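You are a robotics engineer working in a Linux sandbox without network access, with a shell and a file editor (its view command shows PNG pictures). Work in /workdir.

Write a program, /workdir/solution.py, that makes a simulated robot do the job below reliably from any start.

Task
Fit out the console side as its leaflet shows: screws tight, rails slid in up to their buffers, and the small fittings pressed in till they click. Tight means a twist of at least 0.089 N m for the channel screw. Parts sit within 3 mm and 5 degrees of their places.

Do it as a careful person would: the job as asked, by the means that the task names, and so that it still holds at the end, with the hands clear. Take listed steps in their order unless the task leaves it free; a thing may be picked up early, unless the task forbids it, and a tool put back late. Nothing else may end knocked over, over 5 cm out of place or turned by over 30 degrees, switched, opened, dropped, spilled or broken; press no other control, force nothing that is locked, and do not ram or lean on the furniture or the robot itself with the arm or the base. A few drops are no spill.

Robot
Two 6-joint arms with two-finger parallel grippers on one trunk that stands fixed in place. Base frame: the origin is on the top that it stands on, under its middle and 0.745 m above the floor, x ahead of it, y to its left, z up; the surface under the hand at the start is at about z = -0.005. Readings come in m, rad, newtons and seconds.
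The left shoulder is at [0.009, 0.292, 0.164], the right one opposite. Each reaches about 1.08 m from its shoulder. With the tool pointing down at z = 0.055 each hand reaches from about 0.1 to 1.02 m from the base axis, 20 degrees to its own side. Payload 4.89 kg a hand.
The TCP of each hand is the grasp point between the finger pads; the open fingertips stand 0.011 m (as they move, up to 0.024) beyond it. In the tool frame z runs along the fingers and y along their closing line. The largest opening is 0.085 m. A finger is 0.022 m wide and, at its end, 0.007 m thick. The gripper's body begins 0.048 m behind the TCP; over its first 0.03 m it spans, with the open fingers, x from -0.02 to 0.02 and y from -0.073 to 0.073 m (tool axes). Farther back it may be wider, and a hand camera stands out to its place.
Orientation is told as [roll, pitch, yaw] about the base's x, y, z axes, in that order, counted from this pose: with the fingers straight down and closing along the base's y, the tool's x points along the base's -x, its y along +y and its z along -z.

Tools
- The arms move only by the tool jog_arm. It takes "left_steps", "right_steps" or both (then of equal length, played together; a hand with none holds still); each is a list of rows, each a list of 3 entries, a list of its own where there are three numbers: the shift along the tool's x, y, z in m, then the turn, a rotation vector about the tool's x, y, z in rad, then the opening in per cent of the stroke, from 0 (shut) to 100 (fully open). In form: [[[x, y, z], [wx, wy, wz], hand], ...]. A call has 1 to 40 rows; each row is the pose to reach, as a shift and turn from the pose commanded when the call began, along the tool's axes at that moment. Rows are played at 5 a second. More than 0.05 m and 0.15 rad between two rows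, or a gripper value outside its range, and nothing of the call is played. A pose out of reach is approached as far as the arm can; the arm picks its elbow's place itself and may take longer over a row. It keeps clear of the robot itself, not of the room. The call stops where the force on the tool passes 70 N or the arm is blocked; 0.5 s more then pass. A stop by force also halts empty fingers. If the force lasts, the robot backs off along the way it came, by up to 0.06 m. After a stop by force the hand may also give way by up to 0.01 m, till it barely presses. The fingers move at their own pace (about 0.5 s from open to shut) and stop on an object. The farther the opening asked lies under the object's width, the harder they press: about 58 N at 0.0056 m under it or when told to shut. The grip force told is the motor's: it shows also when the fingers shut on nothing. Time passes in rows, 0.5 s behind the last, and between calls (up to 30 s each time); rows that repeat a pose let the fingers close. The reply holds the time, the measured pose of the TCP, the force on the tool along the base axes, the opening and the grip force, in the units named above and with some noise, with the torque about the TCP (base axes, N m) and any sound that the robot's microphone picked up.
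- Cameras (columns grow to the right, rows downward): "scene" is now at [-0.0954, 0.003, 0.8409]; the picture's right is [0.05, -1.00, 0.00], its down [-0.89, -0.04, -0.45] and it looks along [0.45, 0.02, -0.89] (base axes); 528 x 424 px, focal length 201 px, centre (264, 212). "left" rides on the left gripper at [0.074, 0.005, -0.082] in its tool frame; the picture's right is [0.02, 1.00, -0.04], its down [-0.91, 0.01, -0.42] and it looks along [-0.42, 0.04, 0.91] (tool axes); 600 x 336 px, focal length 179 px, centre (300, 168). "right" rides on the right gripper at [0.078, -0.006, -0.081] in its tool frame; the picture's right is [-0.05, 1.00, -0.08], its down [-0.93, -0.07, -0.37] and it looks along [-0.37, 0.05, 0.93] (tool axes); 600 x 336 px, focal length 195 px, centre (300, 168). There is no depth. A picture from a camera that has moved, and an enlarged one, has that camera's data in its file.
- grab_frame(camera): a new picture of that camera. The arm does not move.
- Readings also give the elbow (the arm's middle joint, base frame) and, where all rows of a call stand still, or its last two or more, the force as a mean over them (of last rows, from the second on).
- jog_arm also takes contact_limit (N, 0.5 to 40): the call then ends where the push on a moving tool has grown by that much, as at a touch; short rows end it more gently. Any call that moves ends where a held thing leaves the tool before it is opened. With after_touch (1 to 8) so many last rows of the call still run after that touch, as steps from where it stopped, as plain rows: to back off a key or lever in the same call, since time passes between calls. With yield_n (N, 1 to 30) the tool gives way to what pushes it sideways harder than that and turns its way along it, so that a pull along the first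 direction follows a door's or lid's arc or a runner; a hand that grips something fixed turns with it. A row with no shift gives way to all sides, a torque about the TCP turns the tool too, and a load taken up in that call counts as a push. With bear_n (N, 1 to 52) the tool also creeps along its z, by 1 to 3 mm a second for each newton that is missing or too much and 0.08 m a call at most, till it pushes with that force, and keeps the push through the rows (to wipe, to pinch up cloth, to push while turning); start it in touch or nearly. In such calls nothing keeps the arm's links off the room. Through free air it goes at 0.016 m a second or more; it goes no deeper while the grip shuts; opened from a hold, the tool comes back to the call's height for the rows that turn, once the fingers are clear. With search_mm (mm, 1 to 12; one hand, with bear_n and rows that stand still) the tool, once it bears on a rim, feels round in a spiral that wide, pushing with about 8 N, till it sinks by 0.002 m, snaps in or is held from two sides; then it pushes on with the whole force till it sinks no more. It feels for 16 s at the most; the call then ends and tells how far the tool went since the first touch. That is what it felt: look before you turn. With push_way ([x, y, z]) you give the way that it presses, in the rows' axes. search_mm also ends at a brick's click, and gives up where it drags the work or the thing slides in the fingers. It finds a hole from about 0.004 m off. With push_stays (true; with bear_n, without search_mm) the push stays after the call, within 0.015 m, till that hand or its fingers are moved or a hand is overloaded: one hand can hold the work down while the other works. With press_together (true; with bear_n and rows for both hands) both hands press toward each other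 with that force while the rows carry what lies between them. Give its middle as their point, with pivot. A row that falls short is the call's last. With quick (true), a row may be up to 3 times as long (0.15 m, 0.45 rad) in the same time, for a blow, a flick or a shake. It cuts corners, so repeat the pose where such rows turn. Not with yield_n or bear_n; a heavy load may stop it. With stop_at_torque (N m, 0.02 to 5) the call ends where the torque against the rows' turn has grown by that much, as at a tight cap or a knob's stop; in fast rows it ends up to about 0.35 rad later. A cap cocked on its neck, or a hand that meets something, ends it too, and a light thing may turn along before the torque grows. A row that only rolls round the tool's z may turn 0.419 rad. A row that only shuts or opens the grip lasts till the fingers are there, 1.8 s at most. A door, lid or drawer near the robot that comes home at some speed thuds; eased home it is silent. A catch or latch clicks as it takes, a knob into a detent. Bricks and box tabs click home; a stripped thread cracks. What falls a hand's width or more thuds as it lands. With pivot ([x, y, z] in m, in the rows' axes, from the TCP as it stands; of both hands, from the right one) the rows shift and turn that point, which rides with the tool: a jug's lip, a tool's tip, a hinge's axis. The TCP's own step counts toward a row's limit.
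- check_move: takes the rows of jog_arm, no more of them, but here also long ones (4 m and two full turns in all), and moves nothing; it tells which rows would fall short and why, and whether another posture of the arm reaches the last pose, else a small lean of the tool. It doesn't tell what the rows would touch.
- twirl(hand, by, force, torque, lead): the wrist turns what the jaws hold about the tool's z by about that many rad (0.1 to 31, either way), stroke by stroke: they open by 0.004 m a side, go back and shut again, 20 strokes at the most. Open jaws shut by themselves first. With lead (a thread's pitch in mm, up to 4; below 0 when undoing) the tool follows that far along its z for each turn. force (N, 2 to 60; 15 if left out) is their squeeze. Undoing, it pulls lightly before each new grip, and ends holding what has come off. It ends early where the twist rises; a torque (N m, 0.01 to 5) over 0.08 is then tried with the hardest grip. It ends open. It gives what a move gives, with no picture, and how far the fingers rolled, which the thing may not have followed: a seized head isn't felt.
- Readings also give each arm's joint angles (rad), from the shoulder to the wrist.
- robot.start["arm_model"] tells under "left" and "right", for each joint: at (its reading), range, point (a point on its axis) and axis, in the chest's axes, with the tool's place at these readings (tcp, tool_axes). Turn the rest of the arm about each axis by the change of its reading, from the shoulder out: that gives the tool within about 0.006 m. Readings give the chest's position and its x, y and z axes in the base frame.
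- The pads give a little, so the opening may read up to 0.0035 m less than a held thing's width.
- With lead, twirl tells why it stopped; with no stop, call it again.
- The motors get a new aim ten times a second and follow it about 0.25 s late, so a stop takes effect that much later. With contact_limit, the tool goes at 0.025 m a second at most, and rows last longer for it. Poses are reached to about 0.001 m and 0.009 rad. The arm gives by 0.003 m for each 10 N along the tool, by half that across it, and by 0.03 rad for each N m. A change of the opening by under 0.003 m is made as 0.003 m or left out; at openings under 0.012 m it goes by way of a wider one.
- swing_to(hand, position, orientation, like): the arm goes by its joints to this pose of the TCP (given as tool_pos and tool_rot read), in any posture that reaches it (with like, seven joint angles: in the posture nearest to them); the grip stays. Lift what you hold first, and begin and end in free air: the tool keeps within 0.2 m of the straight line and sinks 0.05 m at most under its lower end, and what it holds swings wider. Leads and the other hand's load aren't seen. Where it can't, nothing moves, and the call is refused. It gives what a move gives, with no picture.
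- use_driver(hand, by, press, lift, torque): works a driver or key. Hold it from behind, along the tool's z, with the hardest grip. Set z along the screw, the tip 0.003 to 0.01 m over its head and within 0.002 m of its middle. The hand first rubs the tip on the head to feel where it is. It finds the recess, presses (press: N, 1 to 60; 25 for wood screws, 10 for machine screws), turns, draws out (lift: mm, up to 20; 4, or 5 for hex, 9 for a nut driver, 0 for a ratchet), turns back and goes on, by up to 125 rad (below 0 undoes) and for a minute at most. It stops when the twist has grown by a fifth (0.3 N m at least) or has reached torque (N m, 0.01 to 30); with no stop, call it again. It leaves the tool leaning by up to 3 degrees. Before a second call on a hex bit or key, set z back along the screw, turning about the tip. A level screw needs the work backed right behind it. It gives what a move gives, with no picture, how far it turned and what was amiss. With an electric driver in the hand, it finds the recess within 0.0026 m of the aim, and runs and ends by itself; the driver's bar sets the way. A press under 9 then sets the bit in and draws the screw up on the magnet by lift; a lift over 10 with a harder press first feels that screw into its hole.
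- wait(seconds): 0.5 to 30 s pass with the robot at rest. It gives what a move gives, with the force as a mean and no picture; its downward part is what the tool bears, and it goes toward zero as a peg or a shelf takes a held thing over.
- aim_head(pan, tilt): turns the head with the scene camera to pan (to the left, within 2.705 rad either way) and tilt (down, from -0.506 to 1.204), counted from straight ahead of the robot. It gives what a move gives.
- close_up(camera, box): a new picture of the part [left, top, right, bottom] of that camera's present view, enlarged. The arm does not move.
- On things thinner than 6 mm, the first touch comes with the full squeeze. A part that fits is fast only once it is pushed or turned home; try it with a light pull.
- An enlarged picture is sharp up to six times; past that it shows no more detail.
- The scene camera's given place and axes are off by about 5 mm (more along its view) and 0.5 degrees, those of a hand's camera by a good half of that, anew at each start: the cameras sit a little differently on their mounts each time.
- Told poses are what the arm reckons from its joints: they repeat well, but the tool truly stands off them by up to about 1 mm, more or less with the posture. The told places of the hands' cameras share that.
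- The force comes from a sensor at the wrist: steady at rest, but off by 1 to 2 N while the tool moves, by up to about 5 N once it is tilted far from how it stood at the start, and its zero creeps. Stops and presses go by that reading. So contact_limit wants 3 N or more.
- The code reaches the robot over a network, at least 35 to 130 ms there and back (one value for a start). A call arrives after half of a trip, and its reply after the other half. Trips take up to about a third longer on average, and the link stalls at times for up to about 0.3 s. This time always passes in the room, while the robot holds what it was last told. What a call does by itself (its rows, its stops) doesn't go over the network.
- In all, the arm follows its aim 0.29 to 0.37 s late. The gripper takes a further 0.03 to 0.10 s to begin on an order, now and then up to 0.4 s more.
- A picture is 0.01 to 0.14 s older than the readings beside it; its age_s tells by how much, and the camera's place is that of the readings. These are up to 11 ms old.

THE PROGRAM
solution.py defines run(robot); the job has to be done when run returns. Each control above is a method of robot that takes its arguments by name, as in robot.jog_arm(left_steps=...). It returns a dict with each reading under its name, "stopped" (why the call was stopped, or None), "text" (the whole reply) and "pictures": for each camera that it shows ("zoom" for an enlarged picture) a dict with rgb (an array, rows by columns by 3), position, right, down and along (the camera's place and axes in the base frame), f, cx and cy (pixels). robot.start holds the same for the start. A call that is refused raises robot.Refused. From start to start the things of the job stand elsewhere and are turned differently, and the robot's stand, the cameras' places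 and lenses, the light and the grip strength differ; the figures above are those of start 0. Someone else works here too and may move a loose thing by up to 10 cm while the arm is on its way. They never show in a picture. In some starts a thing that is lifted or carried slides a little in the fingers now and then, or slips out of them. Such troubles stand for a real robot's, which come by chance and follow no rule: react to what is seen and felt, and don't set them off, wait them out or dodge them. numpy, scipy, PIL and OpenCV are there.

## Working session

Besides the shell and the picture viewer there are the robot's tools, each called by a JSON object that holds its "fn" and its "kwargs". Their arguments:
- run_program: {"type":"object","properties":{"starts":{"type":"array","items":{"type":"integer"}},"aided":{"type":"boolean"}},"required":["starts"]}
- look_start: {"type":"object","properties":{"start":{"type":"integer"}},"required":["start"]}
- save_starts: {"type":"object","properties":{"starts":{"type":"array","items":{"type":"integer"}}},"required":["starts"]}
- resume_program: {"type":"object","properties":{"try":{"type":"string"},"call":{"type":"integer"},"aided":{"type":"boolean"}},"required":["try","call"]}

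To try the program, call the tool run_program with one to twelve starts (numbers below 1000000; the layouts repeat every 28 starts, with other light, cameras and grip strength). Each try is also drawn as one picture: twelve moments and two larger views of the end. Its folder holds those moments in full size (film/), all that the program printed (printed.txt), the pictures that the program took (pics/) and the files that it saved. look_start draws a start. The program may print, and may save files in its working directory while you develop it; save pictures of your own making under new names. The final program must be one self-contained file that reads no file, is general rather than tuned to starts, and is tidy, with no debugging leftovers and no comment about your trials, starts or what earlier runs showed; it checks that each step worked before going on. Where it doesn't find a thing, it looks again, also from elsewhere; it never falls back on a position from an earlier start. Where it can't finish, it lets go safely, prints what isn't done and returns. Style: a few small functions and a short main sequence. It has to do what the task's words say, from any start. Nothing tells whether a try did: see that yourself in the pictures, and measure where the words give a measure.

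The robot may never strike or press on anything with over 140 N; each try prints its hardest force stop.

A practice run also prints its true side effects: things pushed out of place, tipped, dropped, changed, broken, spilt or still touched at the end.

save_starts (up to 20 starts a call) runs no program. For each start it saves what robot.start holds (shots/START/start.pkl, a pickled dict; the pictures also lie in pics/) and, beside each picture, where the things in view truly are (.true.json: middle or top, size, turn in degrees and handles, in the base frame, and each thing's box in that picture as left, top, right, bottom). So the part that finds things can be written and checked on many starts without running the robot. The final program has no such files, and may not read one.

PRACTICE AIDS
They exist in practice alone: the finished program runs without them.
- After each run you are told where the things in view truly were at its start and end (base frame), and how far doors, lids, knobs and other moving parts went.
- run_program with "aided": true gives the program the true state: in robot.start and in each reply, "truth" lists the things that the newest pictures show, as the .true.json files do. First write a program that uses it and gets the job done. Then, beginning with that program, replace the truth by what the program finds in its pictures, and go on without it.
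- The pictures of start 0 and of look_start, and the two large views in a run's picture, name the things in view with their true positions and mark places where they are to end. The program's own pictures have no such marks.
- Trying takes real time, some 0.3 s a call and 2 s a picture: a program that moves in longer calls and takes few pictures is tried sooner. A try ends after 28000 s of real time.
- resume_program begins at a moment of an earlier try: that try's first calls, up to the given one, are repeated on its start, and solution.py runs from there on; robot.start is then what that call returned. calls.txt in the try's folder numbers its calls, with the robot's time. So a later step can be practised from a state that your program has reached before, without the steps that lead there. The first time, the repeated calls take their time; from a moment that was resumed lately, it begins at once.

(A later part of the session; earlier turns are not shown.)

```bash
cd /workdir && cat build.sh && wc -l src/*.py && cat src/h_fit.py
```

```text
#!/bin/bash
# build.sh [dev main]
cd /workdir; cat src/*.py > solution.py
if [ -n "$1" ]; then cat dev/common.py "$@" >> solution.py; fi
python3 -m py_compile solution.py
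  278 src/a_base.py
  120 src/b_panel.py
  107 src/c_parts.py
  244 src/d_sight.py
  171 src/f_room.py
  253 src/g_look.py
  295 src/h_fetch.py
  216 src/h_fit.py
   89 src/i_driver.py
   88 src/j_main.py
 1861 total


# ---------------------------------------------------------------- fitting the parts

def bring(room, hand, pose):
    """Carries the load to a pose in free air, checking just above it how it sits in the fingers."""
    room.travel(hand, shift(z=25 if hand.load.kind.long else 10) @ hand.with_load_at(pose), step=25)
    check_load(hand)
    if hand.jog(hand.with_load_at(pose), contact_limit=10, step=4):
        raise Trouble(f"the {hand.load.kind.name} meets something on its way")


def height_over(hand, seat, x=0.0):
    return apply(inv(seat) @ hand.load_pose, (x, 0, 0))[2]


def inspect(room, hand, kind, seat, slack):
    """Backs off from a part just put in, and makes sure that it is within the slack of its seat: if in doubt, from more sides."""
    hand.back_off()
    frame, views = seat if kind.long else shift(*seat[:3, 3]) @ turn(z=heading(hand.pose)), []
    for yaws, least, share in ((None, PLAIN, 0.8), ((-45, 0, -90), PLAIN, 0.8), ((45, -135, 90), FAINT, 1)):
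        if yaws:
            room.face(hand, seat[:3, 3], 200, (30, 20, 40), yaws)
        views.append(room.look(hand, apply(seat, kind.corners), 15))
        spread = (4, 4, 5, 0, 2, 3) if kind.long else (1.5, 1.5, 4, 0, 0, 0) if yaws else (0, 0.6, 10, 0, 0, 0)
        pose, clear = refit(kind, views, seat, frame, np.multiply(spread, 0.15), spread)
        if clear > least and abs(apply(inv(seat) @ pose, kind.corners) - kind.corners).max() < share * slack:
            return
    raise Trouble(f"the {kind.name} is not in its place")


def lay_channel(room, hand, seat):
    """Sets the front peg in its hole, then swings the rear one into its own."""
    peg = shift(PEG_X[1] - SEATS[CHANNEL][0][0, 3])
    bring(room, hand, seat @ peg @ shift(z=CHANNEL.entry + 2) @ turn(y=1) @ inv(peg))
    hand.jog(shift(z=-CHANNEL.entry - 2) @ hand.aim, contact_limit=5, step=1.5)
    if height_over(hand, seat, peg[0, 3]) > CHANNEL.entry - 2:
        hand.feel_for_hole(4)
    for yaw in (0, 1, -1, 0):
        hand.jog(hand.with_load_at(seat @ peg @ turn(0, -0.3, yaw) @ inv(peg)))
    release(hand)
    inspect(room, hand, CHANNEL, seat, 2.7)


def try_hole(hand, seat, reach):
    """Lowers the load till it touches, and feels for its hole. Tells whether it has entered."""
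    kind, above, hand.clicked = hand.load.kind, hand.aim, False
    hand.jog(shift(z=-kind.entry - 7) @ above, contact_limit=5, step=1.5)
    rim = max(kind.entry, height_over(hand, seat))

    def entered(depth):
        return hand.clicked or height_over(hand, seat) < rim - depth

    if kind not in (CATCH, DOWEL):  # a free search would drag the rail along, or tip the dowel over
        return entered(5) or hand.feel_for_hole(reach) or entered(1.5 if kind is SCREW else 3)
    for radius, depth in ((1.2, 0.42 * kind.entry), (2.1, 1.7)):
        if not entered(depth):
            hand.rub(8, radius, above)
    if kind is DOWEL and entered(1.7):
        hand.press(20)
        return entered(3.6)
    return entered(1.7)


def start_in_hole(room, hand, seat):
    """Gets the load to stand in its seat."""
    kind = hand.load.kind
    if in_seat(hand, seat):  # it has stuck there, and is only to be set upright
        hand.bear(8, at_height(hand.with_load_at(seat), hand.aim[2, 3]), step=1.5, rows=3)
        hand.rub(8, 1.2, hand.with_load_at(seat))
        return
    for aside in (0, 2, -2, 4, -4):
        bring(room, hand, seat @ shift(aside, 0, kind.entry + 4))
        if try_hole(hand, seat, 3 + abs(aside)) or is_caught(hand):
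            break
        hand.lift(kind.entry + 5, step=5)
    else:
        raise Trouble(f"the {kind.name} does not go into its hole")
    astray = (hand.load_pose - seat)[:2, 3]
    if norm(astray) > 3:
        hand.bear(4, shift(*-0.8 * astray) @ hand.aim, step=1.5, rows=2)


def set_screw(room, hand, seat):
    start_in_hole(room, hand, seat)
    release(hand)
    inspect(room, hand, SCREW, seat, 4)


def fingertips_at(room, hand, path):
    """Poses of the shut hand, as upright as may be, with its tips at the points of the path."""
    for lean, toward, yaw in itertools.product((0, 12, 24, 36), (0, 90, 180), (0, 180)):
        slant = turn(z=toward) @ turn(y=lean) @ turn(z=yaw - toward) @ shift(z=tip_reach(0)) @ DOWN
        tools = [pose @ shift(z=lean / 5) @ slant for pose in path]
        if all(room.spare(hand, tool, 0) > 0 for tool in tools) and hand.reaches(shift(z=40) @ tools[0], *tools):
            return tools
    raise Trouble("the fingertips do not get there")


def press_home(room, hand, kind, seat):
    """Presses on a fitting with the fingertips, rubbing round a little if it sticks."""
    top = seat @ (shift(4, 0, 9) if kind is CATCH else shift(z=kind.bounds[1][2]))
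    above, home = fingertips_at(room, hand, [top @ shift(z=kind.entry + 4), top])
    hand.opening = 0
    hand.move(shift(z=25) @ above, rows=4)
    hand.move(above)
    if hand.jog(shift(z=-2) @ home, contact_limit=6, step=2):
        hand.press(10, 20, 30, 40, 52)
        for force, radius in ((45, 2), (45, 3.5), (50, 3.5)):
            if not hand.clicked:
                hand.rub(force, radius, home)
        if kind is DOWEL:  # it may click a little short of the hole's bottom
            hand.bear(45, hand.aim, rows=5)


def press_in(room, hand, seat):
    """Starts a fitting in its seat and presses it in till it clicks."""
    kind = hand.load.kind
    start_in_hole(room, hand, seat)
    hand.press(10, 20)
    release(hand)
    hand.back_off()
    if not hand.clicked:
        press_home(room, hand, kind, seat)
        hand.lift(25)
    if not hand.clicked:
        raise Trouble(f"the {kind.name} does not click in")


def rail_lag(room, hand, seat):
    """Looks how far a rail stands short of its buffer. One that does not show there may still be where it was let go."""
    room.face(hand, apply(seat, (-40, 0, 0)), 200)
    view = room.look(hand, apply(seat, RAIL.corners))
    pose, clear = refit(RAIL, [view], seat, seat, (2, 1, 0, 0, 0, 0), (20, 2, 0, 0, 0, 0))
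    return -apply(inv(seat), pose[:3, 3])[0] if clear > PLAIN else RAIL_LET_GO


def push_rail(room, hand, seat, lag):
    """Pushes a rail that is at most so far behind its seat up to the buffer."""
    tail = seat @ shift(RAIL.bounds[0][0] - 11, 0, 2)
    for force in (10, 20, 35):
        hand.grip(0)
        first, last = fingertips_at(room, hand, [tail @ shift(-lag - 15), tail @ shift(-2)])
        room.travel(hand, shift(z=35) @ first, level=60)
        hand.move(first, step=10)
        hand.jog(seat @ shift(12) @ inv(seat) @ last, contact_limit=force, step=5)
        hand.move(seat @ shift(-12) @ inv(seat) @ hand.aim)
        hand.back_off()
        lag = rail_lag(room, hand, seat)
        if lag < 1.5:
            return
    raise Trouble("the rail does not reach its buffer")


def slide_rail(room, hand, seat):
    """Threads a rail into its channel's open end, and pushes it on by its tail."""
    mouth, inside = way_in(RAIL, seat)
    for y, z in ((0, 0), (-1.5, 0), (1.5, 0), (0, -1), (0, 1.5)):
        start = mouth @ shift(0, y, z)
        bring(room, hand, start)
        if not hand.jog(hand.with_load_at(start @ shift(25)), hand.with_load_at(inside), contact_limit=10, step=5):
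            break
        hand.move(hand.with_load_at(start), step=10)
    else:
        raise Trouble("the rail jams in the channel")
    release(hand)
    hand.lift(35)
    push_rail(room, hand, seat, RAIL_LET_GO)


def reseat_rails(room, hand, slack):
    """Pushes on a rail that has come off its buffer by more than the slack."""
    for seat in hand.panel @ SEATS[RAIL]:
        lag = rail_lag(room, hand, seat)
        if lag > slack:
            push_rail(room, hand, seat, lag)


def clear_hand(room, hand, kind, seat):
    """Takes what the hand still holds back to where it lay, or looks for what it has let go, also in the seat.

    Fingers that have lost their load open low over the panel.
    """
    hand.settle()
    hand.aim = hand.pose
    if hand.load and hand.width > 3:
        set_down(room, hand, hand.load.home)
    elif hand.load:
        hand.load = None
        room.travel(hand, shift(*apply(room.panel, (120, 0, 70))) @ hand.neutral, level=100)
        hand.grip(STROKE)
    else:
        hand.back_off()
        if room.lost and not kind.long:
            room.lost = not (find_stray(room, hand, kind, 1.15) or locate(room, hand, kind, seat @ shift(z=kind.middle[2] + 4)))


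METHODS = {CHANNEL: lay_channel, SCREW: set_screw, RAIL: slide_rail}


def fit_part(room, hand, kind, seat, attempts=6, seconds=2000):
    """Fetches a part and fits it in the seat, with fresh attempts where something goes wrong."""
    deadline = hand.reply["time"] + seconds
    for attempt in range(attempts):
        try:
            if attempt:
                clear_hand(room, hand, kind, seat)
            goal = fetch(room, hand, kind, seat)
            METHODS.get(kind, press_in)(room, hand, goal)
            break
        except Trouble as trouble:
            if attempt + 1 == attempts or hand.reply["time"] > deadline:
                raise
            print(f"A fresh attempt with the {kind.name}: {trouble}.")
    room.things.append(Thing(kind, goal, fitted=True))
    room.lost = False
```

```bash
cd /workdir && cat src/h_fetch.py && cat src/j_main.py
```

```text
# ---------------------------------------------------------------- fetching things

RAIL_LET_GO = 120  # how far short of its seat the fingers leave a rail
FREE_SPOTS = ((120, -88), (-55, -95), (55, -95), (120, 88), (-55, 95), (55, 95), (128, 0))  # on the panel
RESTS = {  # the pitches and spins at which to put down a thing that cannot be righted in one go, the best first
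    SCREW: [(pitch, ROUND) for pitch in (78, 120, 60, 150, 180)],
    DOWEL: [(pitch, ROUND) for pitch in (90, 120, 60, 150)],
    BUFFER: [(pitch, (0, 90, 180, 270)) for pitch in (90, 120, 60, 180)],
    CLIP: [(pitch, (90, 270)) for pitch in (90, 120, 60, 180)] + [(90, (0, 180))],
    CATCH: [(90, (180,)), (90, (0,)), (90, (90, 270)), (171, (0, 180)), (135, (90, 270)), (45, (90, 270))],
}


def hold_at(x, tips, width, lean=0.0, side=0.0):
    """The tool's pose in a thing's frame, with the fingertips at x and at the level `tips`."""
    return (shift(x, 0, tips + 6 * abs(np.sin(np.radians(lean)))) @ turn(y=lean) @ turn(z=side)
            @ shift(z=tip_reach(width)) @ DOWN)


def way_in(kind, seat):
    """The first and the last pose of a thing as the fingers put it in."""
    if kind is RAIL:
        return [seat @ shift(x, 0, 0.5) for x in (-240, -RAIL_LET_GO)]
    return [shift(z=z) @ seat for z in (30, 0 if kind.long else 0.4 * kind.entry - 1)]


@dataclasses.dataclass(eq=False)
class Grasp:
    cost: float
    thing: Thing
    pose: np.ndarray  # the thing's, turned as suits the hold
    hold: np.ndarray  # the tool's pose in the thing's frame
    width: float
    opening: float
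    square: bool = True  # the pads lie flat on the thing, so that it keeps its posture

    def way(self):
        """The tool's poses before, at and after the grip."""
        tool = self.pose @ self.hold
        return tool @ shift(z=-60), tool, tool @ shift(z=-60) if self.opening == STROKE else shift(z=70) @ tool


def usual_grasps(thing):
    """Grasps from above. The last ones are for a thing close to the robot's foot: with the pads' corners, and from wide open."""
    kind, pose = thing.kind, thing.pose
    if kind.turns == ROUND and not thing.stray:  # so that one of the spins points straight off the right arm's foot
        pose = pose @ turn(z=np.angle(complex(*pose[:2, 3] - SHOULDER[:2] * (1, -1)), deg=True) - heading(pose))
    for (choice, x), rise, lean, side in itertools.product(
            enumerate(kind.spots), (0, 3), kind.leans, (0,) if 180 in kind.turns else (0, 180)):
        camera_low = max(0, (lean if side else -lean) - 20)
        cost = abs(lean) + 3 * camera_low + 6 * choice + 8 * rise
        ways = [(cost, hold_at(x, kind.tips + rise, kind.width, lean, side), kind.width + 10)]
        if abs(lean) > 20 and not (rise or camera_low):
            corner = hold_at(x + 2.5 * np.sign(lean), kind.tips - 1, kind.width, lean, side)
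            ways.append((cost + 500, corner, kind.width + 10))
            ways += [(cost + 1000 + abs(skew), turn(z=skew) @ corner, STROKE)
                     for skew in ((0, -3, 4, 7) if kind.turns == ROUND else (0,))]
        for (cost, hold, opening), spin in itertools.product(ways, kind.turns):
            yield Grasp(cost, thing, pose @ turn(z=spin), hold, kind.width, opening)


def odd_grasps(room, thing):
    """Grasps of a thing that lies anyhow or in a tight spot: along any level axis, from low down, near the pads' corners."""
    kind = thing.kind
    poses = [thing.pose] + [thing.pose @ kind.end_for_end] * (kind is DOWEL)
    levels = [kind.tips + 4] + [kind.middle[2], kind.bounds[0][2] + 4] * thing.stray
    for pose, (rank, level) in itertools.product(poses, enumerate(levels)):
        for (choice, axis), side in itertools.product(enumerate([*pose[:3, :3].T, *room.panel[:3, :2].T]), (1, -1)):
            if abs(axis[2]) > 0.4:
                continue
            axis, nub = side * axis, apply(pose, (0, 0, level))
            span = (apply(pose, kind.corners) - nub) @ axis
            frame = (shift(*nub + axis * (span.max() + span.min()) / 2) @ turn(z=np.degrees(np.arctan2(-axis[0], axis[1])))
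                     @ turn(x=np.degrees(np.arcsin(axis[2]))))
            width, square = np.ptp(span), choice < 2 or kind.turns == ROUND and abs(axis @ pose[:3, 2]) < 0.07
            for lean, aside, deep in itertools.product((0, 15, -15, 30, -30, 45, -45, 60, 70), range(-8, 9, 4), (6, 4, 2.5)):
                tool = frame @ turn(y=lean) @ shift(aside, 0, tip_reach(width) - deep) @ DOWN
                cost = (200 + max(lean, -2 * lean) / 2 + 3 * abs(aside) - 8 * deep
                        + 30 * rank + 50 * choice * (not square))
                yield Grasp(cost, thing, pose, inv(pose) @ tool, width, width + 8, square)


def grasps(room, hand, things):
    """The grasps of the things that leave room for the hand, the handiest first."""
    options = []
    for rank, thing in enumerate(sorted(things, key=lambda thing: gap(thing.pose, hand.aim)[0])):
        odd = not thing.kind.long and (thing.stray or thing.kind in (CATCH, CLIP))
        for grasp in [*(usual_grasps(thing) if thing.pose[2, 2] > 0.8 else ()), *(odd_grasps(room, thing) if odd else ())]:
            yaw = heading(turn(z=40 + 40 * hand.side) @ grasp.pose @ grasp.hold @ DOWN)
            alike = [abs(miss.pose @ miss.hold - grasp.pose @ grasp.hold).max(0) < (0.3, 0.3, 0.3, 8) for miss in room.misses]
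            grasp.cost += abs(yaw) / 12 + 3 * rank + 300 * sum(map(all, alike))
            options.append(grasp)
    for grasp in sorted(options, key=lambda grasp: grasp.cost):
        way = grasp.way()
        if all(room.spare(hand, tool, opening, grasp.thing, stretch=8 * (grasp.opening == STROKE)) >= 0
               for tool, opening in [(way[1], grasp.width)] + [(tool, grasp.opening) for tool in way]):
            yield grasp


def way_to_hub(room, hand, kind):
    """The way up and over the panel, from where plans are tried out."""
    hub = shift(*room.panel[:3, 3] + (0, 0, kind.tips + 130)) @ hand.neutral
    return room.above(hand, hand.aim, hub), hub


def first_plan(room, hand, things, places):
    """The handiest grasp by which the arm can take one of the things to one of the places, and that place."""
    kind, refused = things[0].kind, set()
    steep, (top, neutral) = 0.25 if kind is DRIVER else 0.66, way_to_hub(room, hand, kind)
    for grasp in grasps(room, hand, things):
        ways = [[pose @ grasp.hold for pose in way_in(kind, place)] for place in places]
        spares = [min(3, *(room.spare(hand, tool, grasp.width + 6, grasp.thing) for tool in way))
                  if way[0][2, 2] < -steep and (grasp.square or place[2, 2] < 0.9) else -1 for place, way in zip(places, ways)]
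        turns = [gap(place, grasp.pose)[1] + 0.1 * abs(heading(turn(z=70 * hand.side) @ way[0] @ DOWN))
                 for place, way in zip(places, ways)]
        best = np.argmin([np.inf if spare < 0 else angle - 40 * spare for spare, angle in zip(spares, turns)])
        taking, putting = grasp.way(), ways[best]
        postures = np.round([taking[0][:3, :3], putting[0][:3, :3]], 1).tobytes()
        if spares[best] < 0 or grasp.thing.stray and postures in refused:
            continue
        hub_out, hub_in = (shift(*(neutral - tool)[:3, 3]) @ tool for tool in (taking[0], putting[0]))
        if abs(hand.width - grasp.opening) > 3:
            hand.grip(grasp.opening)
        leeway = [shift(*offset) @ taking[1] for offset in box(2.4, 2.4, (0,)) / (1 + (grasp.opening == STROKE))]
        if hand.reaches(top, neutral, hub_out, taking[0], *leeway, *taking[1:], hub_out, hub_in, *putting):
            return grasp, places[best]
        refused.add(postures)
    return None


def lying_at(kind, place, pitch, spins):
    """The poses of a thing that rests on a place with its top pitched toward the place's x."""
    poses = [turn(y=pitch) @ turn(z=spin) @ shift(*-kind.middle) for spin in spins]
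    return [place @ shift(z=-apply(pose, kind.corners)[:, 2].min()) @ pose for pose in poses]


def plan_detour(room, hand, thing, seats):
    """A plan to put a stray thing in its socket, or else on the panel so that it can be taken on from there."""
    kind = thing.kind
    sockets = [shift(z=kind.sunk / 3) @ pose @ turn(z=a) for pose in room.sockets[:2] for a in {0, 180, *kind.turns}]
    plan = sockets and first_plan(room, hand, [thing], sockets)
    if plan or not any(grasps(room, hand, [thing])):
        return plan
    places = []
    for (x, y), yaw in itertools.product(FREE_SPOTS, (-135, 180, -90, 135, -45, 90, 0)):
        place = room.panel @ shift(x, y) @ turn(z=yaw)
        laid = [Thing(kind, lying_at(kind, place @ turn(z=a), *RESTS[kind][0])[0], stray=True) for a in (-6, 6)]
        if gap(place, thing.pose)[0] > 30 and all(first_plan(room, hand, [one], seats + sockets) for one in laid):
            places.append(place)
        if len(places) == 3:
            break
    for rest, place in itertools.product(RESTS[kind], places):
        plan = plan or first_plan(room, hand, [thing], lying_at(kind, place, *rest))
    return plan


def plan_grasp(room, hand, kind, seat):
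    """Chooses a loose thing, a stray one first, with a grasp and a goal for it, and opens the fingers."""
    top, hub = way_to_hub(room, hand, kind)
    if not hand.reaches(top, hub):
        room.travel(hand, hub)
    strays, seats = [thing for thing in room.loose(kind) if thing.stray], [seat @ turn(z=a) for a in kind.turns]
    others = [thing for thing in room.loose(kind) if not thing.stray]
    plan = strays and (first_plan(room, hand, strays, seats) or not kind.long and plan_detour(room, hand, strays[0], seats))
    plan = plan or others and first_plan(room, hand, others, seats)
    if plan:
        plan[0].thing.pose, hand.opening = plan[0].pose, plan[0].opening
    return plan or (None, None)


def take(room, hand, grasp):
    """Closes in on a thing, watching that it stays, and grips it. Tells whether the hand has it."""
    thing, hold, kind = grasp.thing, grasp.hold, grasp.thing.kind
    over = kind.bounds[1][2] - kind.tips
    way = room.way(hand, thing.pose @ hold @ shift(z=-over - 45), level=kind.tips + 70)
    if not way:
        room.misses.append(grasp)
        return False
    hand.move(*way, rows=3)
    for back, tolerance in ((over + 5, 5.0), (0, 2.0)):
        before = thing.pose
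        if not (spot(room, hand, thing) or thing.stray or kind is DOWEL):  # of these, the grip tells
            room.dismiss(thing)
            return False
        distance, angle = gap(before @ shift(*hold[:3, 3] * kind.long), thing.pose @ shift(*hold[:3, 3] * kind.long))
        if distance > tolerance or angle > (4 if thing.stray else 2) * tolerance:
            thing.jumps += 1
            if thing.jumps > 2:
                room.dismiss(thing)
            return False
        touched = hand.jog(thing.pose @ hold @ shift(z=-back), contact_limit=10, step=4.5, rows=2 * bool(back))
        if (touched or not back) and gap(thing.pose @ hold, hand.pose)[0] > 2.5:
            room.misses.append(grasp)
            if thing.stray:
                room.dismiss(thing)
            return False
    hand.grip(grasp.width + 4)
    hand.grip(0)
    room.dismiss(thing)
    if abs(hand.width + 0.3 - grasp.width) > 2 if grasp.square else hand.width < 3:
        hand.grip(max(hand.width + 8, grasp.opening))
        room.misses.append(grasp)
        return False
    held = inv(hold)
    held[[0, 2], 3] = apply(inv(hand.pose), thing.pose[:3, 3])[[0, 2]]
    hand.load = Load(kind, held, hand.width, thing.pose)
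    return True


def in_seat(hand, seat):
    return gap(hand.load_pose, seat)[0] < hand.load.kind.entry + 2


def is_caught(hand):
    """Whether the load holds against a light pull."""
    start = hand.aim
    hand.jog(shift(z=4 + 0.3 * max(0, hand.read("contact_force")[2])) @ start, step=1, rows=3)
    caught = hand.read("contact_force")[2] < -2.5
    hand.jog(start, step=1.5)
    return caught


def draw_out(hand):
    """Lifts the load out of its holder: straight up, or else giving way toward the wrist as little as may be."""
    kind, back = hand.load.kind, -hand.aim[:2, 2] / max(norm(hand.aim[:2, 2]), 0.1)
    for give in (0, 3, 4, 5, 6, 8, 10):
        way = [shift(*share * give * back, z) @ hand.aim
               for share, z in ((0.7, 0.4 * kind.entry), (1, kind.entry), (4, kind.entry + 10))]
        if hand.reaches(*in_steps([hand.aim] + way, 5)):
            break
    else:
        raise Trouble(f"the {kind.name} cannot be lifted")
    hand.move(*way, step=5)
    if kind is DOWEL and hand.load.home[2, 2] > 0.99:  # the socket keeps its foot back, which tilts it
        top = shift(*apply(hand.load_pose, 2 * kind.middle))
        hand.load.pose = inv(hand.pose) @ top @ turn(*1.7 * give * back[::-1] * (-1, 1)) @ inv(top) @ hand.load_pose


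def release(hand):
    hand.grip(hand.width + 7)
    hand.load = None


def set_down(room, hand, place):
    """Lets go of the load in its socket or on a resting place, and looks how it has come to lie."""
    kind = hand.load.kind
    room.travel(hand, hand.with_load_at(shift(z=kind.entry + 12) @ place), step=25)
    hand.jog(hand.with_load_at(shift(z=-1) @ place), contact_limit=5, step=1.5)
    if place[2, 2] > 0.99 and not kind.long:
        hand.feel_for_hole(4)
    release(hand)
    hand.back_off()
    room.lost = not locate(room, hand, kind, place @ shift(*kind.middle))


def fetch(room, hand, kind, seat):
    """Takes a thing for the seat, first moving it if it cannot be held as it lies. Gives the pose that it is to get."""
    for _ in range(12):
        search(room, hand, kind)
        grasp, goal = plan_grasp(room, hand, kind, seat)
        if not grasp:
            room.lost = any(thing.stray for thing in room.loose(kind))
            room.forget(kind)
            room.forget(DOWEL)
            break
        if not take(room, hand, grasp):
            hand.back_off()
            continue
        room.lost = True  # until it is put somewhere
        if not grasp.thing.stray:
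            room.sockets.append(grasp.thing.pose)
        for_seat = gap(goal, seat)[0] < 1
        if not (for_seat and in_seat(hand, seat) and is_caught(hand)):  # else it would take the panel along
            draw_out(hand)
        if for_seat:
            return goal
        set_down(room, hand, goal)
    raise Trouble(f"the {kind.name} cannot be gripped")


def check_load(hand):
    """Looks how the thing sits in the fingers, where it may have slid."""
    hand.check_grip()
    kind, guess = hand.load.kind, hand.load_pose
    view = hand.look(apply(guess, kind.corners), 15)
    grip = guess @ shift(*apply(inv(hand.load.pose), (0, 0, tip_reach(hand.width) - 4)))
    spreads = (((0, 0.6, 0.5, 0, 3, 0.6), (10, 0.6, 4, 0, 4, 0.6), (0, -8, 8, -16, 16)) if kind.long
               else ((0, 0.3, 0.4, 0, 0, 0), (0, 0.3, 5, 0, 0, 0)))
    pose, clear = refit(kind, [view], guess, grip, *spreads)
    slide, ray = (pose - guess)[:3, 3], (grip - view.pose)[:3, 3]
    across_view = norm(np.cross(slide, ray)) / norm(ray)
    if clear > PLAIN and (kind.long or clear > 0.8 and across_view > max(1.3, 0.25 * norm(slide))):
        hand.load.pose = inv(hand.pose) @ pose


# ---------------------------------------------------------------- the job

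LEFT_PARK = shift(400, 350, 560) @ DOWN


def get_bearings(robot, left, right):
    """Finds the panel, sets both hands' cameras true on it, and notes what lies about."""
    rough, white = find_panel(robot)
    left.white = right.white = white
    left.move(at_height(left.aim, 360), at_height(LEFT_PARK, 400), LEFT_PARK)
    right.move(at_height(OFF_PARK, 330), shift(*rough[:2, 3] + (80, 0), 330) @ DOWN)
    calibrate(right, rough)
    right.move(at_height(right.aim, 330), OFF_PARK, PARK)
    room = Room(right.panel, right.panel @ inv(rough))
    find_leaflet(room, right)
    find_driver(room, right)
    left.move(shift(380, 150, 330) @ DOWN)
    calibrate(left, right.panel)
    room.panel = left.panel
    survey(room, left, TRAY, OVER_TRAY[0], [BUFFER, CATCH, CLIP, SCREW])
    survey(room, left, RACK, OVER_RACK[0], [RAIL, CHANNEL])
    return room


def follow_panel(room, hand, other, view):
    """Notes for both hands how the panel has shifted in its jig."""
    spots = view.on_level(dark_spots(view), room.panel[2, 3])
    holes, seen = np.nonzero(norm(apply(room.panel, HOLES)[:, None] - spots, axis=2) < 5)
    if len(holes) >= 4:
        drift = inv(room.panel) @ lay_flat(HOLES[holes], spots[seen])
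        for thing in room.things:
            if thing.fitted:
                thing.pose = room.panel @ drift @ inv(room.panel) @ thing.pose
        room.panel = hand.panel = hand.panel @ drift
        other.panel = other.panel @ drift


def take_stock(room, hand, other, kind):
    """Takes the pictures that will tell what has changed if a thing gets lost, and follows the panel."""
    room.lookouts, room.sockets, room.misses, hand.opening = [], [], [], STROKE
    for x, y in ((-290, 30), (-150, 0), (0, -20)) if kind.long else ((190, 50), (185, -80), (0, -20)):
        if room.face(hand, apply(room.panel, (x, y, 0)), 260):
            room.lookouts.append((hand.aim, hand.glance()))
    follow_panel(room, hand, other, hand.look(apply(room.panel, HOLES), 8))


def fit_all(room, hand, kind):
    for seat in hand.panel @ SEATS[kind]:
        fit_part(room, hand, kind, seat)
    room.forget(kind)
    room.dismissed += [Thing(kind, pose) for pose in room.sockets]  # empty sockets may look like other things


def stand_down(hand):
    """Sets down what the hand may still hold, and draws the hand clear of the work."""
    hand.settle()
    hand.aim = hand.pose
    if hand.load and hand.width > 3:
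        hand.jog(at_height(hand.aim, 0), contact_limit=6, step=5)
        release(hand)
    hand.load = None
    if hand.pose[2, 3] < 300:
        hand.back_off()
        hand.opening = STROKE
        hand.jog(shift(z=75) @ hand.aim)


def run(robot):
    left, right = Hand(robot, "left"), Hand(robot, "right")
    to_do = list(SEATS)
    try:
        room = get_bearings(robot, left, right)
        while to_do:
            take_stock(room, left, right, to_do[0])
            fit_all(room, left, to_do[0])
            if to_do[0] is SCREW:
                take_stock(room, left, right, DRIVER)
                tighten_screws(room, right, left)
            if to_do[0] in (CATCH, DOWEL):
                reseat_rails(room, left, 1.0 if to_do[0] is CATCH else 1.8)
            to_do.pop(0)
        print("The console side is fitted out.")
    except Exception as trouble:  # whatever it is, the hands are to let go safely
        print(f"Stopped: {trouble}. Not done: the fitting of each " + ", ".join(kind.name for kind in to_do) + ".")
    stand_down(right)
    stand_down(left)
```

```bash
cd /workdir && ./build.sh && wc -l solution.py && grep -n "truth\|open(\|pickle\|imwrite" solution.py; cp solution.py bak/solution_ctx13a.py && cp -r src bak/src_ctx13a; python3 -m pyflakes solution.py 2>&1 | head
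```

```text
1861 solution.py
python3.13: No module named pyflakes
```

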